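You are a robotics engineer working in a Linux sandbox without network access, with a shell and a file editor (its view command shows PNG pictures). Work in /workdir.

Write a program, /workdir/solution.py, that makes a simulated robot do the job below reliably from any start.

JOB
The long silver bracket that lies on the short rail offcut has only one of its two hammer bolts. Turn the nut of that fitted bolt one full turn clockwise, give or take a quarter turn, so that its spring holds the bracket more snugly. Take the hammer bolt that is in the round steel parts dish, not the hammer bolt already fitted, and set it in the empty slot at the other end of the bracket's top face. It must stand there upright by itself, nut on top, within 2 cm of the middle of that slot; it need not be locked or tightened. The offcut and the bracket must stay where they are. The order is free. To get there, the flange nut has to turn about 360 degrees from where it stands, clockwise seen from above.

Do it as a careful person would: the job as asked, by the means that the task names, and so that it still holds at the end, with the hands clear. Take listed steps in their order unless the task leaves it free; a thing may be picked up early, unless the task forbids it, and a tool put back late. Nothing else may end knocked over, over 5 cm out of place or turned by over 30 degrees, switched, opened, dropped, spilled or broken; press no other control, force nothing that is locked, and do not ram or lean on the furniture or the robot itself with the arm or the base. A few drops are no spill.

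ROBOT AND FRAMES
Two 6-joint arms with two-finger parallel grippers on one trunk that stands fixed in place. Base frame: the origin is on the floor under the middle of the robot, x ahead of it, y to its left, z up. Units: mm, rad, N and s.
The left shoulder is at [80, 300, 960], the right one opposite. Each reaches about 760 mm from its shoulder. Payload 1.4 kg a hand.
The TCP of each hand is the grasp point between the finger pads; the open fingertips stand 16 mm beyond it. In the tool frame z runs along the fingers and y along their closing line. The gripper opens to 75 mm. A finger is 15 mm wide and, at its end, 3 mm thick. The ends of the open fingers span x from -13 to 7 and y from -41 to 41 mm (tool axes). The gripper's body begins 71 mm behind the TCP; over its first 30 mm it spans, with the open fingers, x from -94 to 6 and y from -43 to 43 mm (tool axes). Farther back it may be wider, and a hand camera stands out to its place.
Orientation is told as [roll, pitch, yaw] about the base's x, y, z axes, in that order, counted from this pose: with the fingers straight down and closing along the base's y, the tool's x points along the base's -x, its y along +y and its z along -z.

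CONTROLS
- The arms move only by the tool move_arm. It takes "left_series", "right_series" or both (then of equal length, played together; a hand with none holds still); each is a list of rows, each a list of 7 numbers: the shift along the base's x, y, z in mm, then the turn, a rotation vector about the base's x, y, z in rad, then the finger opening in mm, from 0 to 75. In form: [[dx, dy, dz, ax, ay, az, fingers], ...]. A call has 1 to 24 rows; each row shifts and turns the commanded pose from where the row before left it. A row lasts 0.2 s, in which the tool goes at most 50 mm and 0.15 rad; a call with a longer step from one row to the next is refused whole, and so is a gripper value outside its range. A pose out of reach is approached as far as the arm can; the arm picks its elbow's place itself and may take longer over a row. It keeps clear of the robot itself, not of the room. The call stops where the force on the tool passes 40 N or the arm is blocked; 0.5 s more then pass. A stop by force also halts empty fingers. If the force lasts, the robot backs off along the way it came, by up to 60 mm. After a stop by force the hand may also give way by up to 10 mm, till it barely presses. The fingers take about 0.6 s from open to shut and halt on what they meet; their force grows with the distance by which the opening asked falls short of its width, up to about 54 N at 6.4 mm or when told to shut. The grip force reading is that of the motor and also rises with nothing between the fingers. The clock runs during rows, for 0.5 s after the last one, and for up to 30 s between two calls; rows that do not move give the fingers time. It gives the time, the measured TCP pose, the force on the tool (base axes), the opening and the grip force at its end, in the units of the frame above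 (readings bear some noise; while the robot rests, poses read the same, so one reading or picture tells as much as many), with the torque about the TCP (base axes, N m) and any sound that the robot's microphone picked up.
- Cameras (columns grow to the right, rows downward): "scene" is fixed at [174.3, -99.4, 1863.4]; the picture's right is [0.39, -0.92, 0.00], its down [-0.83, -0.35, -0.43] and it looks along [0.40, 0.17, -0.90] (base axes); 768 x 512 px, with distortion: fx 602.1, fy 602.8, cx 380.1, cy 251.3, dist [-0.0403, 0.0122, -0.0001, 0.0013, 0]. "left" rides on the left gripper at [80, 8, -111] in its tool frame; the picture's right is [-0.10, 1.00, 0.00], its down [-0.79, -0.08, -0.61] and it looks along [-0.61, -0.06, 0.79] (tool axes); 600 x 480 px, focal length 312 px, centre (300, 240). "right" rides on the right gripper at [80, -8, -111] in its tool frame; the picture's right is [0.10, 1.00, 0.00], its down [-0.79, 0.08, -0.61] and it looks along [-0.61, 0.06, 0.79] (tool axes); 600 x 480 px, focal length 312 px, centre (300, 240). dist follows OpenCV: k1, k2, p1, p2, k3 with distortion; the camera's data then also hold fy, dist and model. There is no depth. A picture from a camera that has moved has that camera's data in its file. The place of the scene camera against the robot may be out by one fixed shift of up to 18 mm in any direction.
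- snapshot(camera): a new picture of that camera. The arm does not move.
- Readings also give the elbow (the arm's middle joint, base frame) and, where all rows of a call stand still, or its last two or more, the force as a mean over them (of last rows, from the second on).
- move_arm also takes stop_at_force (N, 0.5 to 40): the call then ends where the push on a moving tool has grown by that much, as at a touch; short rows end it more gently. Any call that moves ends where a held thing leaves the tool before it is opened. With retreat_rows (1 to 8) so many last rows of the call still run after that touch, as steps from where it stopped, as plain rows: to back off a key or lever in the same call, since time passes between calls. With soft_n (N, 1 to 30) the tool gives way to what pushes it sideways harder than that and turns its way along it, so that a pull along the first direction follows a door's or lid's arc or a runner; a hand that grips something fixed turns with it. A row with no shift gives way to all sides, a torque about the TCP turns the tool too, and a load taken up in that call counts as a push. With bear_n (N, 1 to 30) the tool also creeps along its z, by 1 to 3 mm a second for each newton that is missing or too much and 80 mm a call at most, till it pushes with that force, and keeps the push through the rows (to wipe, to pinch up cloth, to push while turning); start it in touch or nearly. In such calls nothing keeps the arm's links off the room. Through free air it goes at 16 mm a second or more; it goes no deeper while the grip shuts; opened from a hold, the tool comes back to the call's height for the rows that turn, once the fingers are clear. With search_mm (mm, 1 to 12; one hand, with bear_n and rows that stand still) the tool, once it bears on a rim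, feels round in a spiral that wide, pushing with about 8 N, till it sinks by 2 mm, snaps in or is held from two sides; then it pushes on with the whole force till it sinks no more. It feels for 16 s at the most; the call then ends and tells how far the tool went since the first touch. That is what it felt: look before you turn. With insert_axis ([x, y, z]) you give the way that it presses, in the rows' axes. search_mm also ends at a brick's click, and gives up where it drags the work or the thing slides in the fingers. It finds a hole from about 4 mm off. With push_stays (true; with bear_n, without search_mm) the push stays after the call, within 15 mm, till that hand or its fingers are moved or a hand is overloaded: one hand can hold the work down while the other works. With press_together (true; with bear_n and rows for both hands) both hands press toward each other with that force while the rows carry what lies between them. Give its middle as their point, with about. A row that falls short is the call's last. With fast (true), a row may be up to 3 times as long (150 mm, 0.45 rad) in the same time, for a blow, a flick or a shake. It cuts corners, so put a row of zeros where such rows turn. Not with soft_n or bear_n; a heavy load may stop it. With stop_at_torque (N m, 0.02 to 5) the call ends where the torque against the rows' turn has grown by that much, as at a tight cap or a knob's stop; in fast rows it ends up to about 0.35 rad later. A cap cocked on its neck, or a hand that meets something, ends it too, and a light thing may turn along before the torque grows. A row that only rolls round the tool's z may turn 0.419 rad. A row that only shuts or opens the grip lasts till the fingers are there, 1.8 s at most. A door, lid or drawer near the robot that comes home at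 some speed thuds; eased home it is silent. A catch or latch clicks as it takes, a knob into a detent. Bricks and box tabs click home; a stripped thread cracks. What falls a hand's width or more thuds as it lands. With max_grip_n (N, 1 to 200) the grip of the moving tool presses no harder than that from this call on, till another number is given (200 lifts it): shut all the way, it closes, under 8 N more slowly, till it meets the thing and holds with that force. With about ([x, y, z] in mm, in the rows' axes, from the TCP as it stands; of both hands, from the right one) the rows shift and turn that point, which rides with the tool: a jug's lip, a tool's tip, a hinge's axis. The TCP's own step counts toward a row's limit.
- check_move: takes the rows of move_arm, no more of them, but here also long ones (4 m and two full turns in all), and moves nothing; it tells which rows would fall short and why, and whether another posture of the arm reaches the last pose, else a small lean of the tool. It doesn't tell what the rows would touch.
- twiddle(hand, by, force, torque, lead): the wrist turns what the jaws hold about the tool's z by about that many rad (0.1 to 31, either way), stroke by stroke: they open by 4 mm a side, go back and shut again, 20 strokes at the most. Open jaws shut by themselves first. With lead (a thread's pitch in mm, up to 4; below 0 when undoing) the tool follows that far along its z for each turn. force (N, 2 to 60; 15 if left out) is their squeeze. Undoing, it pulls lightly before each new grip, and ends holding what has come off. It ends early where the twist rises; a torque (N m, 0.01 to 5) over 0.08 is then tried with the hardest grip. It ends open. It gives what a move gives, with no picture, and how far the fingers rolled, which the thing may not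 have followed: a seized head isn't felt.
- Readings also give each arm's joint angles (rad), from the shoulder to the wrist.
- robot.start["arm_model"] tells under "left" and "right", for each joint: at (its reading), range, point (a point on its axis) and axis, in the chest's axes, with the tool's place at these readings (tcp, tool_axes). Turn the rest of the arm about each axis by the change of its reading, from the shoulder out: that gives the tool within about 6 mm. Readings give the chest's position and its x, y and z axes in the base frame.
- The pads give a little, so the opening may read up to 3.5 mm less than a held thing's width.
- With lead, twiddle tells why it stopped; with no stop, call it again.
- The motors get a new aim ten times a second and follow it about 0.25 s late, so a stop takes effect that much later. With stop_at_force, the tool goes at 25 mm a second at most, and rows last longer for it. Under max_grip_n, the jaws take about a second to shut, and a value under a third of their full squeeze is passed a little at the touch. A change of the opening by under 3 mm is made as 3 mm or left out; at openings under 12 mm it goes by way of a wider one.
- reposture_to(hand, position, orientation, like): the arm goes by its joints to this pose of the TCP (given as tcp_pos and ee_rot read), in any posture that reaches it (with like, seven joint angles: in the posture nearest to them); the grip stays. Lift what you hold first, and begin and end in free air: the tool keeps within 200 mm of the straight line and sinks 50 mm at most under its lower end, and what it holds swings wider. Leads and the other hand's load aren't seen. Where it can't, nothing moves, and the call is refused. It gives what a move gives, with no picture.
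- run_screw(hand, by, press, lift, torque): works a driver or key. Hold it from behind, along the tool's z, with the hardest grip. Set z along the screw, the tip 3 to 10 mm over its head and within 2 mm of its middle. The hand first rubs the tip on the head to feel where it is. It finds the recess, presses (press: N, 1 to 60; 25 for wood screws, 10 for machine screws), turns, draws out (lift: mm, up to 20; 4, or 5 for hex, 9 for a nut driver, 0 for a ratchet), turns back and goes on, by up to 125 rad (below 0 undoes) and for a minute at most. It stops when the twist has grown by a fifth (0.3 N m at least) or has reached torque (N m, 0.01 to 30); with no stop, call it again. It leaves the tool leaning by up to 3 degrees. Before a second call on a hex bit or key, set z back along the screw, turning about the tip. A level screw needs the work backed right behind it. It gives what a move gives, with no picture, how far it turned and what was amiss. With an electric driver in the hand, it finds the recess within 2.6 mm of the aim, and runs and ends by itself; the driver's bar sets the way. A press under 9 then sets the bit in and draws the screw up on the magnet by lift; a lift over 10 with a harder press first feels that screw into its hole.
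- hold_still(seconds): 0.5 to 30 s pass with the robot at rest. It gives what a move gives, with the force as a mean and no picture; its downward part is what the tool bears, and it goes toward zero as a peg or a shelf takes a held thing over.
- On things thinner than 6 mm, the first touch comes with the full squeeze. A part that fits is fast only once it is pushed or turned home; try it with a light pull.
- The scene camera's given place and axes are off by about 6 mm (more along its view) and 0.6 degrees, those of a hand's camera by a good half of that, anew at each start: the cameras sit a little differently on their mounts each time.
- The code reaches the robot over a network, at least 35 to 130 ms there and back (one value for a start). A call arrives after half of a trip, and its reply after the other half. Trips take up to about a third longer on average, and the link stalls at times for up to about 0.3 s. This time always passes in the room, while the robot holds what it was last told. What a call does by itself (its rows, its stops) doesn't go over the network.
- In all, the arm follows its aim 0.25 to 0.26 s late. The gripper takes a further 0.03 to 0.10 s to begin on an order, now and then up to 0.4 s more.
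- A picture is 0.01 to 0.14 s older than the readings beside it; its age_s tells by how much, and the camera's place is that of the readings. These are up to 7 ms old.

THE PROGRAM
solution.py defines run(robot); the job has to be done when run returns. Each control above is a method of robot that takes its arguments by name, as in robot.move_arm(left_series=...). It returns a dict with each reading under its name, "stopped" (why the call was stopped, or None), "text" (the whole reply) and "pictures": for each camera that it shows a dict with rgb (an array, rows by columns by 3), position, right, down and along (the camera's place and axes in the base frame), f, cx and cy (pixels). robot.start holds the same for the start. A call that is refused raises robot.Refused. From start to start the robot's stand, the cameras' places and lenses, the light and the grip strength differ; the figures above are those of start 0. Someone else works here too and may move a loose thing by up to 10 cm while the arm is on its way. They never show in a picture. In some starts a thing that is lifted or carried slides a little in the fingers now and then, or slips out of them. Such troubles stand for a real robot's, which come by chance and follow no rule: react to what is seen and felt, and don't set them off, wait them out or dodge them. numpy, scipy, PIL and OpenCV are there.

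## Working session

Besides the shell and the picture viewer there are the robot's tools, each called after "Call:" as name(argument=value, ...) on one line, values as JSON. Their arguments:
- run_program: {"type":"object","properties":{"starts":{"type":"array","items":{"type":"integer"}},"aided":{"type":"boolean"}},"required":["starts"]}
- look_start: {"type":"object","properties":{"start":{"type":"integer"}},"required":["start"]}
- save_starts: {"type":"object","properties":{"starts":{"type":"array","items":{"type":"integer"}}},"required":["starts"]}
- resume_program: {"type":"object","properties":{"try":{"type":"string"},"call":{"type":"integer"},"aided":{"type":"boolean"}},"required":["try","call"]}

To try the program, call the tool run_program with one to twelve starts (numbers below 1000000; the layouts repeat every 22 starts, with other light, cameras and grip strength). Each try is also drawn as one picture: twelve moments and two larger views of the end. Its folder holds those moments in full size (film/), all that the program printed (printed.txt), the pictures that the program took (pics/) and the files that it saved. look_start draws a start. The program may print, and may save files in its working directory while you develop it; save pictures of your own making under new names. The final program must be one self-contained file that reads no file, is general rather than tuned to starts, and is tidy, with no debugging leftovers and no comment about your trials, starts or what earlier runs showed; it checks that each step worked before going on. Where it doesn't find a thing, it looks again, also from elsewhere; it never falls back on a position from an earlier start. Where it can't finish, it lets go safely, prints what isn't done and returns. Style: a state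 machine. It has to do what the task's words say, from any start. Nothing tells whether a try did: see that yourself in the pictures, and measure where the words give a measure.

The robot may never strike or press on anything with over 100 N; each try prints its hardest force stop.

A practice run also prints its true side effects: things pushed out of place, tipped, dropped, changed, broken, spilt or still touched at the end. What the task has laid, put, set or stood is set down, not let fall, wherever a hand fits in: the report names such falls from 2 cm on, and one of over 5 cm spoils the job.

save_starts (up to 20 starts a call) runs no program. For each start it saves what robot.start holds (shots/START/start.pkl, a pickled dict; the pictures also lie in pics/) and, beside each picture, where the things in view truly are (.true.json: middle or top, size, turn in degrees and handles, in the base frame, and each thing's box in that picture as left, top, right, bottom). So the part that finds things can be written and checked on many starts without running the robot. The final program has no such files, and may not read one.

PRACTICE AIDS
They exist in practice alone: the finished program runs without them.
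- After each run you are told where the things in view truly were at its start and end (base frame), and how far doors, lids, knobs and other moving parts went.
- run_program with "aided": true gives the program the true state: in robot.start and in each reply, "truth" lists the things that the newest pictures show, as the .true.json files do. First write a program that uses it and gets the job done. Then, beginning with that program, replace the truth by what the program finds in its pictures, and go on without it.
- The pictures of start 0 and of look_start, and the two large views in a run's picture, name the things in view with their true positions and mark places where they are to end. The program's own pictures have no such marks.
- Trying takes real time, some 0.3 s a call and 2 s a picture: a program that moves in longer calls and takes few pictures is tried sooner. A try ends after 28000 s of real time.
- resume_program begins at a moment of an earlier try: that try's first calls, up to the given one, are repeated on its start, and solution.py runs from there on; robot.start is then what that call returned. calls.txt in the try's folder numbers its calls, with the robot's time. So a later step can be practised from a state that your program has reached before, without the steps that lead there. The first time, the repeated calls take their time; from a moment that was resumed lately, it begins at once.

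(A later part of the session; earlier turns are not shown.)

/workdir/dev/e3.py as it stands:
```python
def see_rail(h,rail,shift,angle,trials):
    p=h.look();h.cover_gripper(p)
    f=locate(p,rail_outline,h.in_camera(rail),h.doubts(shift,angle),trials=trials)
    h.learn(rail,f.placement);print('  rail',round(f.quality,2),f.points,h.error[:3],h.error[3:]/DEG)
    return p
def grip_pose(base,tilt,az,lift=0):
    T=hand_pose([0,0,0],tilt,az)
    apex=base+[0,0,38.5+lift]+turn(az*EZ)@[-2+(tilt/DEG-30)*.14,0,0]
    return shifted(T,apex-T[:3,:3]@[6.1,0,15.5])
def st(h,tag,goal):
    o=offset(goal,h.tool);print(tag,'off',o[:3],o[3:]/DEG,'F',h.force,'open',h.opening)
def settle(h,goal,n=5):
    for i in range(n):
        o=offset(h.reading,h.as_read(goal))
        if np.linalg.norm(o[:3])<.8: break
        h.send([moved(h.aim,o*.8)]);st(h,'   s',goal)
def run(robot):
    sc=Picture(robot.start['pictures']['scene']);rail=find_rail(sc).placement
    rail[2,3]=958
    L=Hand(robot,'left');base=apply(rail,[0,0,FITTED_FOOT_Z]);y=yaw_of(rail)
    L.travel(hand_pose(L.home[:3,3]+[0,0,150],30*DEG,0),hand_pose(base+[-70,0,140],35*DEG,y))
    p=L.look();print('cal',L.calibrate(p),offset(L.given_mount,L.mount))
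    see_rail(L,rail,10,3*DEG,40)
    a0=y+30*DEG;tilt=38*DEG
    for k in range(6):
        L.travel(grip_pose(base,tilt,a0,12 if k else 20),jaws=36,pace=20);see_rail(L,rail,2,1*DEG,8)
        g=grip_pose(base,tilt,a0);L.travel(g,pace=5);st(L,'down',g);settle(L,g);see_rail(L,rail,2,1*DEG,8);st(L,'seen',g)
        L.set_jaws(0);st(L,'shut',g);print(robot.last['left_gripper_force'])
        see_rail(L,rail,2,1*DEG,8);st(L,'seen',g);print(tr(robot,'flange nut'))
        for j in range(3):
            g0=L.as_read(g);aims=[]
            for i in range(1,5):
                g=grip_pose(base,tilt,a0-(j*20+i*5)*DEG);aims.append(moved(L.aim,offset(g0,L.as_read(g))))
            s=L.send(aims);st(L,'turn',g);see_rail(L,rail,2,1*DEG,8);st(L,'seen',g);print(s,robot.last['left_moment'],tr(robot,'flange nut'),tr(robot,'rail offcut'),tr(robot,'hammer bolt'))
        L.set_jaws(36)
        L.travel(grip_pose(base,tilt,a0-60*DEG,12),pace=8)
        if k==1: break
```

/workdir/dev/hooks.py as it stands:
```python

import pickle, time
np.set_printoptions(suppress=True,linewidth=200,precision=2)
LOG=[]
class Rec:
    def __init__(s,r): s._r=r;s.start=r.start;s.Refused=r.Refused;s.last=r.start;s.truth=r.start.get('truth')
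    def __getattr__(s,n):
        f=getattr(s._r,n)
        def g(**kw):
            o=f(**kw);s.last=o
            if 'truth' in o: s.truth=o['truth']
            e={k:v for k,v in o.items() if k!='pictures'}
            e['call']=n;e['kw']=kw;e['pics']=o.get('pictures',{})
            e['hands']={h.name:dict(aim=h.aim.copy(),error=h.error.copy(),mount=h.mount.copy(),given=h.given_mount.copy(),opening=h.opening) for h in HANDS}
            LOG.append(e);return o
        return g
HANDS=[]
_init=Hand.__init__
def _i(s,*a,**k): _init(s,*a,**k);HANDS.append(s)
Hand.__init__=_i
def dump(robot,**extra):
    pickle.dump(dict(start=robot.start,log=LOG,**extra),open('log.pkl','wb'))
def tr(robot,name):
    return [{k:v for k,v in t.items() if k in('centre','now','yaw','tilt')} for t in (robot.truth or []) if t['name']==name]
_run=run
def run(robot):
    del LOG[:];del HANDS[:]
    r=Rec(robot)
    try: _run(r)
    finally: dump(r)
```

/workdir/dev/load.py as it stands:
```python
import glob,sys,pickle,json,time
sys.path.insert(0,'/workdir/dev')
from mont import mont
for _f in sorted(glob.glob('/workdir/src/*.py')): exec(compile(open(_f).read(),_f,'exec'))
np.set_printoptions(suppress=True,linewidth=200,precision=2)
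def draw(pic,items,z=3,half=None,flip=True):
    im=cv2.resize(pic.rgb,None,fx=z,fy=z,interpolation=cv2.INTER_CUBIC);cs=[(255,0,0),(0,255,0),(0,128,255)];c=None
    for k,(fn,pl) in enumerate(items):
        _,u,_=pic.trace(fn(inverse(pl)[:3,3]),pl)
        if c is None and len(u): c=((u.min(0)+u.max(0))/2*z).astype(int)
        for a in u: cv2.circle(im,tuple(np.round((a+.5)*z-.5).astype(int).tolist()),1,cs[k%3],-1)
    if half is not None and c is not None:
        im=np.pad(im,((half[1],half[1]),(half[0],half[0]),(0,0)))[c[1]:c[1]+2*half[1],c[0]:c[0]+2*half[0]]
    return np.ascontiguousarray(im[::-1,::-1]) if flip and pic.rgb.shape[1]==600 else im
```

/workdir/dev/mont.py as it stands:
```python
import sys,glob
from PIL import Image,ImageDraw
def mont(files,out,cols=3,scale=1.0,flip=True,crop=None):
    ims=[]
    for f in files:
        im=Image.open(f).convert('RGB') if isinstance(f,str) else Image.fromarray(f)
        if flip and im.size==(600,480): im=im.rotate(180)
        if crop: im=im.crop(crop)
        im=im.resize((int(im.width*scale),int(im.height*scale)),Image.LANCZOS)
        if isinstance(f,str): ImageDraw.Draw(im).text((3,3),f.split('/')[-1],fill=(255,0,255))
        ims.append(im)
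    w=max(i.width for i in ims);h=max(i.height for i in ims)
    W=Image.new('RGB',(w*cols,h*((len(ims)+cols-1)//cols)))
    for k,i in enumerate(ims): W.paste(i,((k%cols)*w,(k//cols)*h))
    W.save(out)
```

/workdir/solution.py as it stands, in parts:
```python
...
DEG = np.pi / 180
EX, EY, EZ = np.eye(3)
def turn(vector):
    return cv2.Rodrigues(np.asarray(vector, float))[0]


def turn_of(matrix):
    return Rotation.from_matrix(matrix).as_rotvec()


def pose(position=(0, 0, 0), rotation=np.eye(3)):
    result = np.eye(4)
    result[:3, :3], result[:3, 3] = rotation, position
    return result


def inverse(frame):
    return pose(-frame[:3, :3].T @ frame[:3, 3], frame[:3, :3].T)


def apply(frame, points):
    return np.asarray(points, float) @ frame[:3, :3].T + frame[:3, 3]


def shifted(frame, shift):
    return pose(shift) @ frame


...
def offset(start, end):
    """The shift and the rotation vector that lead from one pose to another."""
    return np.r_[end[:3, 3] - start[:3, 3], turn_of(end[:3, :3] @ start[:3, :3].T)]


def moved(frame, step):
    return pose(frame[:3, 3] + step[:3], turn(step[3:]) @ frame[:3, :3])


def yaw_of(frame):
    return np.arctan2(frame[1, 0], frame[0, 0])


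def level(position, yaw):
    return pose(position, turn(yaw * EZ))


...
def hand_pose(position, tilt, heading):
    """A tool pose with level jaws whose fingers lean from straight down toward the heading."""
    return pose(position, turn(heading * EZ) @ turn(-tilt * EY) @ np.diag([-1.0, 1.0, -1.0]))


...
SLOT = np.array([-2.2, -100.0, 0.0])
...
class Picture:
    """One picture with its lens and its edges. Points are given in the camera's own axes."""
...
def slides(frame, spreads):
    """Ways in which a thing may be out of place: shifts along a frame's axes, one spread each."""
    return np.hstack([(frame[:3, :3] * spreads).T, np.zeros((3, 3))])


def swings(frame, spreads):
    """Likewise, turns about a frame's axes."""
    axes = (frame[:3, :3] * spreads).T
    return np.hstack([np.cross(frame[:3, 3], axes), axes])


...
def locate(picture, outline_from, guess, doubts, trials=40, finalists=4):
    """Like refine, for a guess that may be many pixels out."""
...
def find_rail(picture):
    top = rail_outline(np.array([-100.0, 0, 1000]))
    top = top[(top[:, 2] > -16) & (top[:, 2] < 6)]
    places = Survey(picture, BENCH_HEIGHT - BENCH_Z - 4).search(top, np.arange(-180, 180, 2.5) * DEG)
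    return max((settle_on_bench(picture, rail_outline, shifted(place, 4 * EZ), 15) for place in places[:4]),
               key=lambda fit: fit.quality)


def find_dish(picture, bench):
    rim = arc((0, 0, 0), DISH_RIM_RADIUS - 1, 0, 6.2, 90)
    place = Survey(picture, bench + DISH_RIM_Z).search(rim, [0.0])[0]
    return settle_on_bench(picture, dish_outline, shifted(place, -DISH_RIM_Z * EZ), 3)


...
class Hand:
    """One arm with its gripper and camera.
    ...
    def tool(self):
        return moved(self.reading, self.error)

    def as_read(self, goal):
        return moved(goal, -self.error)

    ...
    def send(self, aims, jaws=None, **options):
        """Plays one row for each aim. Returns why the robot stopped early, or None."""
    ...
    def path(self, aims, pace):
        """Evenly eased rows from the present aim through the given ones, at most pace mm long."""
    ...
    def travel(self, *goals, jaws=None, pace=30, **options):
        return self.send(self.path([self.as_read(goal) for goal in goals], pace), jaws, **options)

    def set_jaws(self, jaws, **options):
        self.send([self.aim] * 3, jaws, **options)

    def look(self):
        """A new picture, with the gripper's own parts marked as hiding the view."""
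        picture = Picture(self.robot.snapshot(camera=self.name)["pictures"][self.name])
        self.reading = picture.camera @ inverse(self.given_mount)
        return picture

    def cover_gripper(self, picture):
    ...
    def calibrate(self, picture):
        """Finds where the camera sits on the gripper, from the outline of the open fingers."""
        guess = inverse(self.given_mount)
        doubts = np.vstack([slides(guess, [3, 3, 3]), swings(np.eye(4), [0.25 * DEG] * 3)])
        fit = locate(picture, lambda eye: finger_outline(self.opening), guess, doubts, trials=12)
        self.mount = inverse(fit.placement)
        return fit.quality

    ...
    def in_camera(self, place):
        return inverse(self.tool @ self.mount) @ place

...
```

```bash
cd /workdir; python3 - <<'E'
s=open('dev/e3.py').read()
s=s[:s.index('    for k in range(6):')]+'''    for k in range(6):
        L.travel(grip_pose(base,tilt,a0,12 if k else 20),jaws=36,pace=20);see_rail(L,rail,2,1*DEG,8)
        g=grip_pose(base,tilt,a0);L.travel(g,pace=3);st(L,'down',g);settle(L,g,3)
        L.set_jaws(0);st(L,'shut',g)
        for j in range(2):
            g0=L.as_read(g);aims=[]
            for i in range(1,7):
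                g=grip_pose(base,tilt,a0-(j*30+i*5)*DEG);aims.append(moved(L.aim,offset(g0,L.as_read(g))))
            s=L.send(aims);st(L,'turn',g);print(s,robot.last['left_moment'])
        see_rail(L,rail,2,1*DEG,8);st(L,'seen',g);print(tr(robot,'flange nut'),tr(robot,'rail offcut'),tr(robot,'hammer bolt'))
        L.set_jaws(36)
        L.travel(grip_pose(base,tilt,a0-60*DEG,12),pace=8)
    L.travel(hand_pose(base+[-70,0,140],35*DEG,y),hand_pose([330,300,1040],30*DEG,0),jaws=75)
    R=Hand(robot,'right');dish=find_dish(sc,850).placement;dish[2,3]=850
    foot=dish[:3,3]+[0,0,14]
    R.travel(hand_pose(R.home[:3,3]+[0,0,130],30*DEG,0),hand_pose(foot+[-50,0,130],40*DEG,0))
    p=R.look();print('cal',R.calibrate(p),offset(R.given_mount,R.mount))
    see_rail(R,rail,10,3*DEG,40)
    bolt=level(foot,0)
    def see_bolt(bolt,sh):
        p=R.look();R.cover_gripper(p);g=R.in_camera(bolt)
        f=locate(p,bolt_outline,g,np.vstack([slides(g,[sh,sh,3]),swings(g,[DEG,DEG,5*DEG])]),trials=20)
        b=R.tool@R.mount@f.placement;print('  bolt',round(f.quality,2),f.points,b[:3,3],turn_of(b[:3,:3])/DEG)
        return b
    bolt=see_bolt(bolt,10)
    tilt=55*DEG
    for lift in (50,25):
        R.travel(grip_pose(bolt[:3,3],tilt,yaw_of(bolt),lift),jaws=50,pace=15);bolt=see_bolt(bolt,3)
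    g=grip_pose(bolt[:3,3],tilt,yaw_of(bolt));R.travel(g,pace=3);st(R,'down',g);settle(R,g,3);bolt=see_bolt(bolt,2)
    R.set_jaws(0);st(R,'shut',g);bolt=see_bolt(bolt,2);print(tr(robot,'hammer bolt'))
    held=inverse(R.tool)@bolt
    R.travel(shifted(g,[0,0,50]),pace=10);bolt=see_bolt(R.tool@held,2);print(tr(robot,'hammer bolt'))
    R.travel(shifted(g,[-20,0,120]),pace=20);bolt=see_bolt(R.tool@held,2);print(tr(robot,'hammer bolt'))
    held=inverse(R.tool)@bolt
    R.travel(shifted(rail@pose(SLOT),[0,0,20])@inverse(held),pace=20);see_rail(R,rail,4,1*DEG,20);bolt=see_bolt(R.tool@held,2);print(tr(robot,'hammer bolt'))
    for lift in (8,4):
        held=inverse(R.tool)@bolt;g=shifted(rail@pose(SLOT),[0,0,lift])@inverse(held)
        R.travel(g,pace=3);settle(R,g);see_rail(R,rail,2,1*DEG,8);bolt=see_bolt(R.tool@held,2);print(tr(robot,'hammer bolt'),apply(rail,SLOT))
    for i in range(5):
        R.send(R.path([shifted(R.aim,[0,0,-4])],1));st(R,'ins',g);see_rail(R,rail,2,1*DEG,8);bolt=see_bolt(R.tool@held,2);print(tr(robot,'hammer bolt'))
    R.set_jaws(40);R.travel(shifted(R.tool,[-20,0,40]),pace=10);see_rail(R,rail,2,1*DEG,8)
'''
open('dev/e3.py','w').write(s)
E
cat src/*.py dev/e3.py dev/hooks.py > solution.py
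```

```text
(no output)
```

Call:
run_program(starts=[2], aided=true)

```text
start 2: the program ran to its end; ended at 144 s after 129 calls; force stops 0; side effects: none; picture: runs/008_start2/film.png
truly, at the start (base frame, mm): flange nut middle [535.0, 162.0, 976.0], turned to 0.0 degrees (shut 0.0, open 1438.0); hammer bolt middle [560.0, -120.0, 890.0], turned 180.0 degrees; long bracket middle [519.0, 112.0, 916.0], turned 90.0 degrees; sprung washer middle [560.0, -120.0, 878.0], slid to -0.0 (shut 0.0, open 18.0); flange nut middle [560.0, -120.0, 904.0], turned to 0.0 degrees (shut 0.0, open 1438.0); steel parts dish middle [560.0, -120.0, 871.0], turned 180.0 degrees; rail offcut middle [535.0, 162.0, 900.0], turned 90.0 degrees; hammer bolt middle [535.0, 162.0, 962.0], turned -180.0 degrees; sprung washer middle [535.0, 162.0, 961.0], slid to 11.0 (shut 0.0, open 18.0); ring spanner middle [747.0, 254.0, 854.0], turned -168.0 degrees
truly, at the end (base frame, mm): flange nut middle [534.0, 162.0, 974.0], turned to 363.7 degrees (shut 0.0, open 1438.0); hammer bolt middle [532.0, 54.0, 980.0], turned 165.0 degrees; long bracket middle [519.0, 112.0, 916.0], turned 90.0 degrees; flange nut middle [533.0, 47.0, 992.0], turned to 0.2 degrees (shut 0.0, open 1438.0); sprung washer middle [531.0, 60.0, 970.0], slid to -0.0 (shut 0.0, open 18.0); sprung washer middle [534.0, 162.0, 961.0], slid to 11.0 (shut 0.0, open 18.0); hammer bolt middle [534.0, 162.0, 962.0], turned -176.0 degrees; rail offcut middle [535.0, 162.0, 900.0], turned 90.0 degrees; steel parts dish middle [560.0, -120.0, 871.0], turned 180.0 degrees; short bracket middle [720.0, 30.0, 856.0], turned -110.0 degrees; marker pen middle [760.0, 170.0, 859.0], turned -155.0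 degrees; ring spanner middle [747.0, 254.0, 854.0], turned -168.0 degrees
truly, parts that move: flange nut turns from 0 (shut) to 1438 (open) degrees: 0 at the start, 0 to 89.7 on the way, 89.7 at the end; sprung washer slides from 0 (shut) to 18 (open) mm: -0 at the start, -0 to 11 on the way, 11 at the end; flange nut turns from 0 (shut) to 1438 (open) degrees: 0 at the start, 0 to 0.1 on the way, 0.1 at the end; flange nut turns from 0 (shut) to 1438 (open) degrees: 119.7 at the start, 119.7 to 119.7 on the way, 119.7 at the end; flange nut turns from 0 (shut) to 1438 (open) degrees: 122.9 at the start, 122.9 to 304.2 on the way, 304.2 at the end; flange nut turns from 0 (shut) to 1438 (open) degrees: 334 at the start, 334 to 363.7 on the way, 363.7 at the end; flange nut turns from 0 (shut) to 1438 (open) degrees: 0.1 at the start, 0.1 to 0.1 on the way, 0.1 at the end; flange nut turns from 0 (shut) to 1438 (open) degrees: 0.1 at the start, 0.1 to 0.1 on the way, 0.1 at the end
 209 [ 5.    0.8  -5.85] [ 1.12  0.74 -1.73]
  bolt 0.42 115 [537.18  65.89 963.55] [-0.39 -0.62 -0.06]
[{'centre': [532.0, 63.0, 991.0], 'yaw': 166.0, 'tilt': 1}, {'centre': [534.0, 162.0, 962.0], 'yaw': -176.0, 'tilt': 0}] [534.82  66.55 958.  ]
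   s off [-0.53 -1.66 -2.87] [-0.85  0.65  0.15] F [-6.2 -7.1 -4.6] open 16.8
   s off [-0.03  0.14 -3.07] [-0.18  0.38  0.22] F [ 0.3 -0.4 -0.7] open 16.8
   s off [ 0.37  1.44 -5.57] [ 0.25  0.12 -0.04] F [ 0.3 -1.2 -3. ] open 16.8
   s off [-0.33  0.14 -4.37] [ 0.04  0.37 -0.08] F [ 8.2 10.   1.7] open 16.8
   s off [-0.63  0.34  1.33] [ 0.18  0.13 -0.14] F [-1.5 -1.9 -3.7] open 16.8
  rail 0.46 216 [ 5.31  1.8  -4.99] [ 1.27  0.45 -1.61]
  bolt 0.4 123 [534.52  67.97 963.48] [ 0.33 -0.5  -0.47]
[{'centre': [528.0, 64.0, 991.0], 'yaw': 166.0, 'tilt': 2}, {'centre': [534.0, 162.0, 962.0], 'yaw': -176.0, 'tilt': 0}] [534.82  66.55 958.  ]
ins off [-0.33  1.25 -0.12] [ 0.27 -0.05  0.06] F [3.9 5.5 1.1] open 16.8
  rail 0.45 216 [ 5.5   1.33 -5.55] [ 1.26  0.56 -1.68]
  bolt 0.42 123 [534.46  67.21 961.  ] [ 0.29 -0.12 -0.39]
[{'centre': [528.0, 63.0, 989.0], 'yaw': 166.0, 'tilt': 2}, {'centre': [534.0, 162.0, 962.0], 'yaw': -176.0, 'tilt': 0}]
ins off [-0.43  1.28 -5.08] [ 0.32  0.   -0.09] F [4.7 6.6 1.4] open 16.8
  rail 0.4 216 [ 5.59  1.42 -5.22] [ 1.24  0.53 -1.78]
  bolt 0.37 123 [533.92  67.93 956.62] [ 0.26 -0.38 -0.44]
[{'centre': [528.0, 63.0, 984.0], 'yaw': 166.0, 'tilt': 2}, {'centre': [534.0, 162.0, 962.0], 'yaw': -176.0, 'tilt': 0}]
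ins off [ 0.15  2.77 -5.04] [ 0.55 -0.51 -0.06] F [4.  4.3 3.4] open 16.8
  rail 0.4 216 [ 5.84  1.27 -4.7 ] [ 1.16  0.45 -1.7 ]
  bolt 0.36 123 [535.61  69.08 956.81] [ 0.51 -0.74 -0.68]
[{'centre': [529.0, 65.0, 984.0], 'yaw': 166.0, 'tilt': 2}, {'centre': [534.0, 162.0, 962.0], 'yaw': -176.0, 'tilt': 0}]
ins off [ 0.9   2.41 -4.13] [ 0.84 -1.09  0.  ] F [6.9 7.6 3.1] open 16.8
  rail 0.42 216 [ 5.55  1.46 -4.7 ] [ 1.2   0.59 -1.82]
  bolt 0.35 123 [535.74  69.71 956.78] [ 0.84 -1.09 -0.61]
[{'centre': [529.0, 65.0, 984.0], 'yaw': 166.0, 'tilt': 2}, {'centre': [534.0, 162.0, 962.0], 'yaw': -176.0, 'tilt': 0}]
ins off [ 1.32  2.81 -4.42] [ 1.25 -1.39 -0.07] F [4.6 7.4 3.7] open 16.8
  rail 0.42 216 [ 5.27  1.84 -4.54] [ 1.21  0.62 -1.84]
  bolt 0.37 116 [534.83  70.47 958.07] [ 1.21 -1.59  0.18]
[{'centre': [530.0, 65.0, 984.0], 'yaw': 166.0, 'tilt': 3}, {'centre': [534.0, 162.0, 962.0], 'yaw': -176.0, 'tilt': 0}]
  rail 0.37 248 [ 6.03  1.84 -4.81] [ 1.26  0.82 -1.74]
```

```bash
cd /workdir; grep -v '^  rail\|^   s' runs/008_start2/printed.txt | sed "s/'centre': //g" | cut -c1-210 | awk 'NR<=17 || (NR>38 && NR<=62)'; cat > dev/v8.py <<'E'
from load import *
d=pickle.load(open('runs/008_start2/log.pkl','rb'))
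P=[e for e in d['log'] if 'right' in e['pics']]
ims=[cv2.resize(P[i]['pics']['right']['rgb'][::-1,::-1][200:400,200:400],None,fx=2.1,fy=2.1,interpolation=cv2.INTER_CUBIC) for i in (2,3,4,5,6,7,10,-1)]
mont(ims,'v/a.png',4)
E
python3 dev/v8.py
```

```text
cal 0.7687273100497366 [ 2.4  -1.3  -0.44  0.   -0.   -0.  ]
down off [ 0.66 -0.7  -6.76] [0.19 1.   0.13] F [ 7.  -2.8  2.1] open 36.0
shut off [ 0.06 -0.2   1.24] [ 0.02 -0.29 -0.14] F [ 4.4 -1.8  0.9] open 16.8
turn off [-0.59 -0.61  1.04] [-0.14  0.25  0.65] F [-0.1 -0.9 -0.6] open 16.8
None [-0.15, 0.03, 0.08]
turn off [-2.15  0.28  0.64] [-0.71  0.24  0.62] F [-2.7 -0.7  0.8] open 16.8
None [-0.17, 0.18, 0.13]
seen off [-0.18 -0.21  0.42] [-0.14 -1.93  0.84] F [-2.7 -0.7  0.8] open 16.8
[{[535.0, 162.0, 975.0], 'now': 59.5}, {[560.0, -120.0, 904.0], 'now': 0.0}] [{[535.0, 162.0, 900.0], 'yaw': 90.0, 'tilt': 0}] [{[560.0, -120.0, 890.0], 'yaw': 180.0, 'tilt': 0}, {[535.0, 162.0, 962.0], 'yaw': 
down off [-0.7   1.11 -6.33] [-0.03  1.01 -0.07] F [ 6.6 -4.   2.2] open 35.7
shut off [ 0.4  -0.19  0.97] [ 0.1  -0.26  0.16] F [ 5.9 -2.6  0.9] open 16.8
turn off [-0.26 -0.    0.77] [-0.29 -0.15  0.7 ] F [ 5.9 -3.3  1.8] open 16.8
None [-0.09, 0.18, 0.07]
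turn off [-1.92  0.89  0.27] [-0.87  0.52  0.96] F [-3.7  0.2 -0.7] open 16.8
None [-0.04, 0.09, 0.15]
seen off [-0.06 -0.13 -0.11] [-0.49 -1.54  0.94] F [-3.7  0.2 -0.7] open 16.8
[{[535.0, 162.0, 975.0], 'now': 119.7}, {[560.0, -120.0, 904.0], 'now': 0.0}] [{[535.0, 162.0, 900.0], 'yaw': 90.0, 'tilt': 0}] [{[560.0, -120.0, 890.0], 'yaw': 180.0, 'tilt': 0}, {[535.0, 162.0, 962.0], 'yaw':
None [0.01, 0.1, 0.14]
seen off [-0.56  0.16  0.78] [-0.35 -1.14  0.91] F [-8.4 -0.2 -0.1] open 16.8
[{[534.0, 162.0, 974.0], 'now': 303.5}, {[560.0, -120.0, 904.0], 'now': 0.0}] [{[535.0, 162.0, 900.0], 'yaw': 90.0, 'tilt': 0}] [{[560.0, -120.0, 890.0], 'yaw': 180.0, 'tilt': 0}, {[534.0, 162.0, 962.0], 'yaw':
down off [ 0.4   2.86 -3.91] [-0.24  1.   -0.25] F [ 5.6 -2.3  2.3] open 35.7
shut off [-0.6  -0.14  0.29] [ 0.12 -0.21  0.14] F [ 2.8 -2.1  0.7] open 16.8
turn off [-1.46 -0.05  0.39] [0.   0.5  0.83] F [ 6.8 -3.4  2.6] open 16.8
None [-0.1, 0.19, 0.08]
turn off [-2.92  0.75 -0.31] [-0.6   0.62  1.24] F [-1.9 -0.3  0.5] open 16.8
None [-0.08, 0.23, 0.1]
seen off [-1.38  0.61 -0.34] [-0.4  -1.15  1.08] F [-1.9 -0.3  0.5] open 16.8
[{[534.0, 162.0, 974.0], 'now': 363.7}, {[560.0, -120.0, 904.0], 'now': 0.0}] [{[535.0, 162.0, 900.0], 'yaw': 90.0, 'tilt': 0}] [{[560.0, -120.0, 890.0], 'yaw': 180.0, 'tilt': 0}, {[534.0, 162.0, 962.0], 'yaw':
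cal 0.8231687698483594 [-4.13 -3.33  2.11  0.    0.    0.  ]
  bolt 0.4 134 [ 564.22 -118.08  866.28] [0.04 0.21 2.96]
  bolt 0.36 107 [ 565.82 -120.43  867.71] [0.03 0.34 6.81]
  bolt 0.33 136 [ 566.43 -120.98  868.48] [-0.06  0.55  7.91]
down off [-0.14  1.18  7.27] [ 0.44 -0.65 -0.48] F [-0.5  0.7  2.3] open 49.9
  bolt 0.31 137 [ 566.59 -120.49  868.83] [-0.42  0.51 10.05]
shut off [0.36 0.78 0.57] [-0.03 -0.33  0.18] F [-0.8  0.2  1.9] open 16.8
  bolt 0.29 120 [ 566.87 -120.37  869.06] [-0.44  0.46 10.7 ]
[{[560.0, -120.0, 890.0], 'yaw': 178.0, 'tilt': 1}, {[534.0, 162.0, 962.0], 'yaw': -176.0, 'tilt': 0}]
  bolt 0.37 120 [ 559.43 -123.53  900.27] [-1.54  3.3  11.21]
[{[554.0, -123.0, 920.0], 'yaw': 178.0, 'tilt': 3}, {[534.0, 162.0, 962.0], 'yaw': -176.0, 'tilt': 0}]
  bolt 0.38 119 [ 539.62 -123.85  969.55] [-2.26  2.79  3.61]
[{[536.0, -124.0, 989.0], 'yaw': 177.0, 'tilt': 3}, {[534.0, 162.0, 962.0], 'yaw': -176.0, 'tilt': 0}]
```

View /workdir/v/a.png

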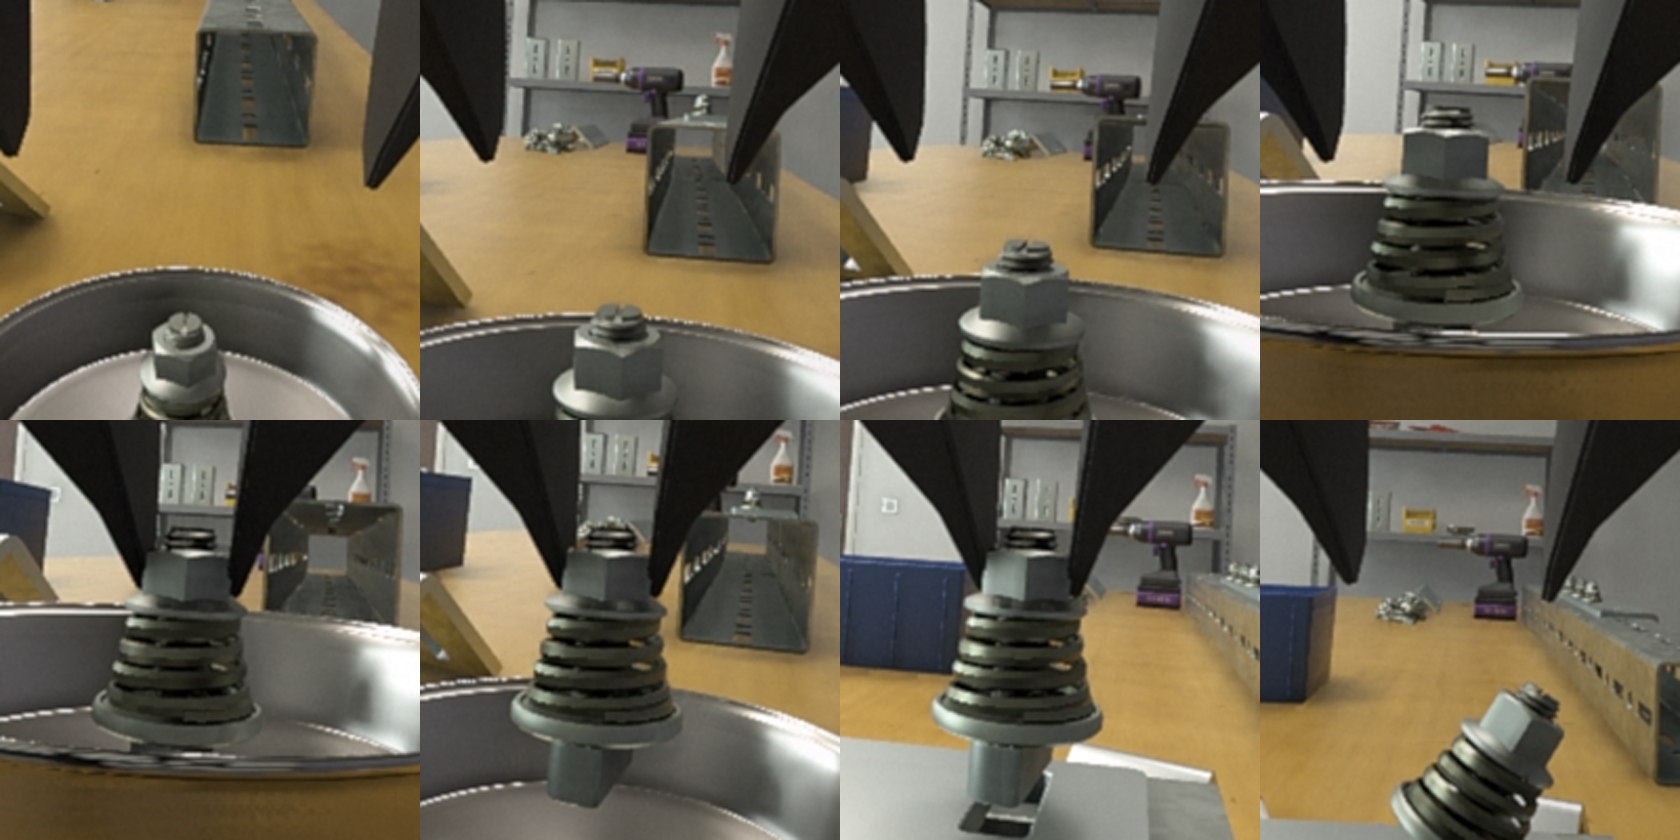

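```bash
cd /workdir; python3 - <<'E'
s=open('dev/e3.py').read()
a=s.index('    for k in range(6):');b=s.index("    R=Hand(robot,'right')");c=s.index("    R.travel(shifted(rail@pose(SLOT)")
s=s[:a]+'''    L.travel(hand_pose([330,300,1040],30*DEG,0),jaws=75)
'''+s[b:c]+'''
    B=np.array([500,0,1030.]);R.travel(level(B,0)@inverse(held));R.look()
    for az,tl,dz in ((-90,55,55),(-60,55,60),(-60,70,40),(-30,50,70),(-100,75,45)):
        v=turn(az*DEG*EZ)@EX
        L.travel(hand_pose(B-v*90+[0,0,dz],tl*DEG,az*DEG),pace=25)
        L.travel(hand_pose(B-v*65+[0,0,dz],tl*DEG,az*DEG),pace=25);st(L,'side',L.tool);L.look()
        L.travel(hand_pose(B-v*120+[0,0,dz],tl*DEG,az*DEG),pace=25)
        if az==-60 and tl==70: break
    R.look();print(tr(robot,'hammer bolt'))
'''
s=s.replace("grip_pose(bolt[:3,3],tilt,yaw_of(bolt)","grip_pose(bolt[:3,3],tilt,12*DEG")
s=s.replace("    tilt=55*DEG\n","""    for az,tl,d,dz in ((-25,35,20,90),(15,25,10,75),(50,35,20,80),(50,55,30,75),(0,45,20,80)):
        R.travel(hand_pose(foot-turn(az*DEG*EZ)@EX*d+[0,0,dz],tl*DEG,az*DEG));R.look()
    tilt=55*DEG
""")
open('dev/e4.py','w').write(s)
E
cat src/*.py dev/e4.py dev/hooks.py > solution.py
cat > dev/v8.py <<'E'
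from load import *
d=pickle.load(open('runs/008_start2/log.pkl','rb'))
P=[e for e in d['log'] if 'right' in e['pics']]
sc=Picture(d['start']['pictures']['scene']);rail=find_rail(sc).placement;rail[2,3]=958
e=P[14];h=e['hands']['right'];p=Picture(e['pics']['right']);cam=moved(p.camera@inverse(h['given']),h['error'])@h['mount']
b=level([530,67.5,963],-12*DEG)
im=draw(p,[(rail_outline,inverse(cam)@rail),(bolt_outline,inverse(cam)@b)])
mont([im[650:]],'v/a.png',1)
E
python3 dev/v8.py
```

```text
(no output)
```

Call:
run_program(starts=[2], aided=true)

```text
start 2: the program ran to its end; ended at 50 s after 47 calls; force stops 0; side effects: bolt nut is still touched; picture: runs/009_start2/film.png
truly, at the start (base frame, mm): flange nut middle [535.0, 162.0, 976.0], turned to 0.0 degrees (shut 0.0, open 1438.0); hammer bolt middle [560.0, -120.0, 890.0], turned 180.0 degrees; long bracket middle [519.0, 112.0, 916.0], turned 90.0 degrees; sprung washer middle [560.0, -120.0, 878.0], slid to -0.0 (shut 0.0, open 18.0); flange nut middle [560.0, -120.0, 904.0], turned to 0.0 degrees (shut 0.0, open 1438.0); steel parts dish middle [560.0, -120.0, 871.0], turned 180.0 degrees; rail offcut middle [535.0, 162.0, 900.0], turned 90.0 degrees; hammer bolt middle [535.0, 162.0, 962.0], turned -180.0 degrees; sprung washer middle [535.0, 162.0, 961.0], slid to 11.0 (shut 0.0, open 18.0); ring spanner middle [747.0, 254.0, 854.0], turned -168.0 degrees
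truly, at the end (base frame, mm): flange nut middle [535.0, 162.0, 976.0], turned to 0.0 degrees (shut 0.0, open 1438.0); hammer bolt middle [492.0, -9.0, 1045.0], turned 166.0 degrees; long bracket middle [519.0, 112.0, 916.0], turned 90.0 degrees; flange nut middle [492.0, -9.0, 1059.0], turned to 0.0 degrees (shut 0.0, open 1438.0); sprung washer middle [492.0, -9.0, 1033.0], slid to -0.0 (shut 0.0, open 18.0); sprung washer middle [535.0, 162.0, 961.0], slid to 11.0 (shut 0.0, open 18.0); hammer bolt middle [535.0, 162.0, 962.0], turned -180.0 degrees; rail offcut middle [535.0, 162.0, 900.0], turned 90.0 degrees; steel parts dish middle [560.0, -120.0, 871.0], turned -180.0 degrees; short bracket middle [720.0, 30.0, 856.0], turned -110.0 degrees; marker pen middle [760.0, 170.0, 859.0], turned -155.0 degrees; ring spanner middle [747.0, 254.0, 854.0], turned -168.0 degrees
truly, parts that move: flange nut turns from 0 (shut) to 1438 (open) degrees: 0 at the start, 0 to 0 on the way, 0 at the end; sprung washer slides from 0 (shut) to 18 (open) mm: -0 at the start, -0 to 11 on the way, 11 at the end; flange nut turns from 0 (shut) to 1438 (open) degrees: 0 at the start, 0 to 0 on the way, 0 at the end; flange nut turns from 0 (shut) to 1438 (open) degrees: 0 at the start, 0 to 0 on the way, 0 at the end; flange nut turns from 0 (shut) to 1438 (open) degrees: 0 at the start, 0 to 0 on the way, 0 at the end; flange nut turns from 0 (shut) to 1438 (open) degrees: 0 at the start, 0 to 0 on the way, 0 at the end; flange nut turns from 0 (shut) to 1438 (open) degrees: 0 at the start, 0 to 0 on the way, 0 at the end; flange nut turns from 0 (shut) to 1438 (open) degrees: 0 at the start, 0 to 0 on the way, 0 at the end
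cal 0.769826031838549 [ 2.39 -1.34 -0.44  0.   -0.   -0.  ]
  rail 0.72 394 [0.94 5.81 0.87] [ 1.97 -0.67 -3.73]
cal 0.8280890276537819 [-4.12 -3.32  2.11  0.    0.    0.  ]
  rail 0.72 40 [ 3.95 -0.62  1.96] [ 0.58  1.63 -1.15]
  bolt 0.45 134 [ 563.36 -118.14  865.9 ] [0.19 0.22 2.01]
  bolt 0.37 119 [ 565.77 -120.88  868.37] [0.16 0.31 8.76]
  bolt 0.36 137 [ 566.63 -120.74  867.91] [-0.19  0.07  9.48]
down off [0.75 1.62 5.27] [-0.03 -0.45 -0.34] F [-0.1 -0.3  3.2] open 49.9
   s off [-0.05  0.72  1.47] [ 0.13 -0.42  0.01] F [1.1 0.9 1.9] open 49.9
   s off [-0.75  0.22  0.07] [ 0.   -0.15 -0.08] F [-1.8 -0.9  0.7] open 49.9
  bolt 0.35 144 [ 566.35 -120.45  868.68] [-0.82 -0.06 13.01]
shut off [-1.35  0.22 -1.63] [0.05 0.26 0.34] F [-2.2  0.   1.5] open 24.4
  bolt 0.34 129 [ 566.22 -120.7   868.89] [-0.67  0.28 13.13]
[{'centre': [560.0, -120.0, 890.0], 'yaw': -180.0, 'tilt': 1}, {'centre': [535.0, 162.0, 962.0], 'yaw': -180.0, 'tilt': 0}]
  bolt 0.41 129 [ 557.92 -124.23  899.78] [-1.31  2.66 13.46]
[{'centre': [553.0, -124.0, 920.0], 'yaw': 180.0, 'tilt': 2}, {'centre': [535.0, 162.0, 962.0], 'yaw': -180.0, 'tilt': 0}]
  bolt 0.43 127 [ 541.76 -123.85  971.51] [-1.81  2.36 13.59]
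[{'centre': [538.0, -125.0, 991.0], 'yaw': 180.0, 'tilt': 1}, {'centre': [535.0, 162.0, 962.0], 'yaw': -180.0, 'tilt': 0}]
side off [0. 0. 0.] [0. 0. 0.] F [-10.6   1.9  -5.4] open 75.1
side off [0. 0. 0.] [0. 0. 0.] F [-5.   4.6 -3.9] open 75.1
side off [0. 0. 0.] [0. 0. 0.] F [-6.2  2.6 -2.7] open 75.1
[{'centre': [492.0, -9.0, 1045.0], 'yaw': 166.0, 'tilt': 1}, {'centre': [535.0, 162.0, 962.0], 'yaw': -180.0, 'tilt': 0}]
```

View /workdir/v/a.png

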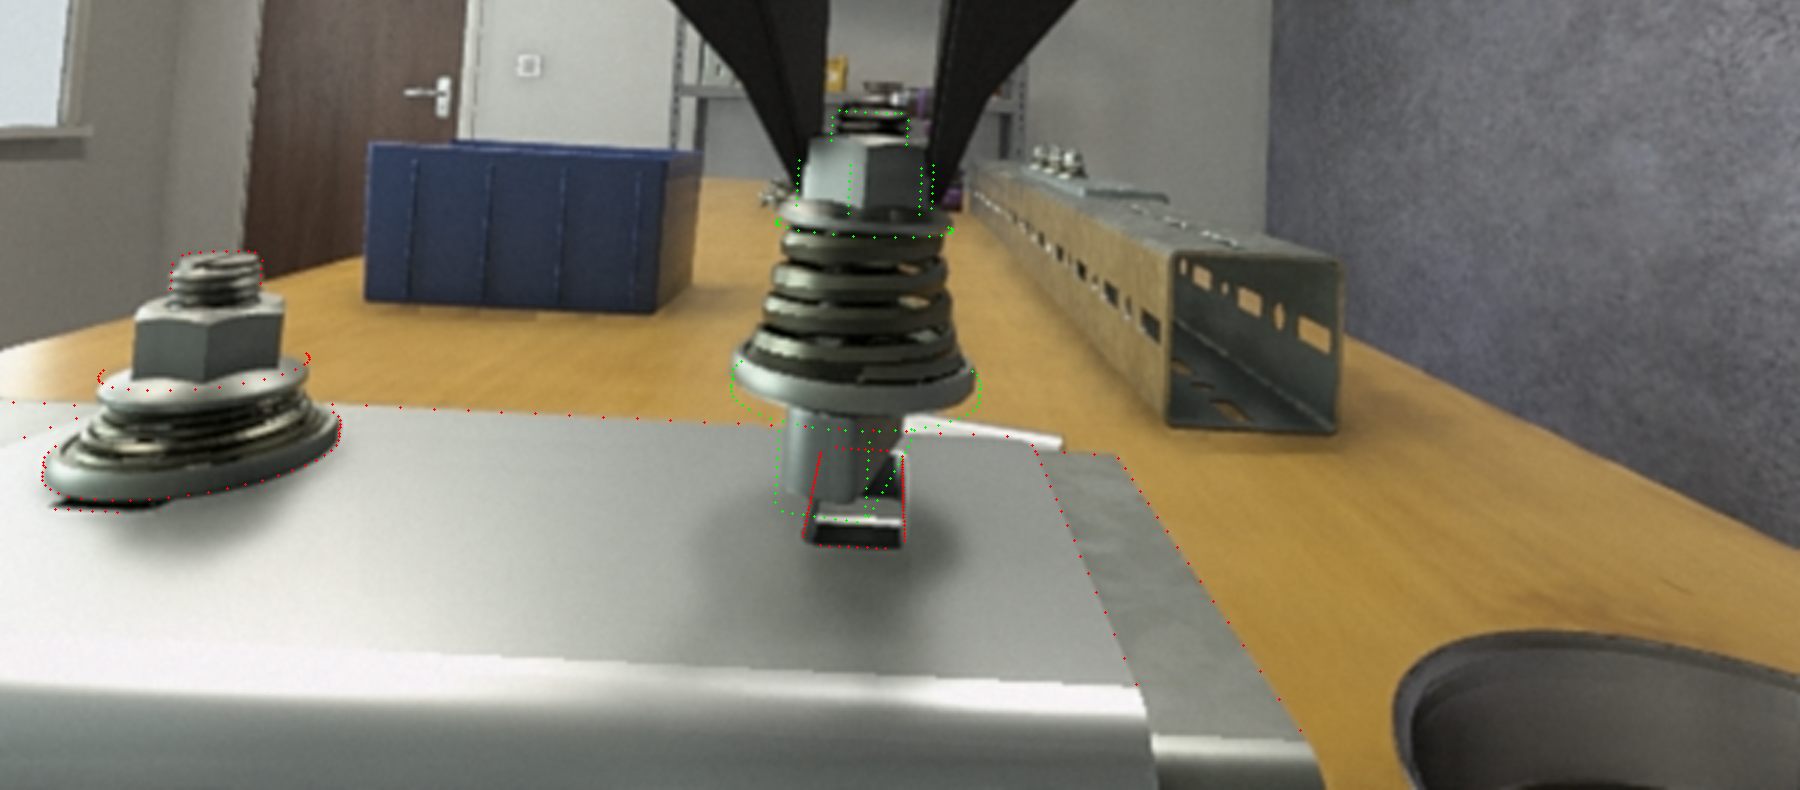

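```bash
cd /workdir; cat > dev/v9.py <<'E'
from load import *
d=pickle.load(open('runs/009_start2/log.pkl','rb'))
P=[list(e['pics'].values())[0] for e in d['log'] if e['pics']]
print(len(P))
cr=lambda i,c,r:cv2.resize(P[i]['rgb'][::-1,::-1][c[1]-r:c[1]+r,c[0]-r:c[0]+r],(420,420),interpolation=cv2.INTER_CUBIC)
ims=[cr(i,(295,290),100) for i in (4,5,6,7,15)]+[cr(i,(300,290),100) for i in (16,17,18)]
mont(ims,'v/a.png',4)
E
python3 dev/v9.py
```

```text
21
```

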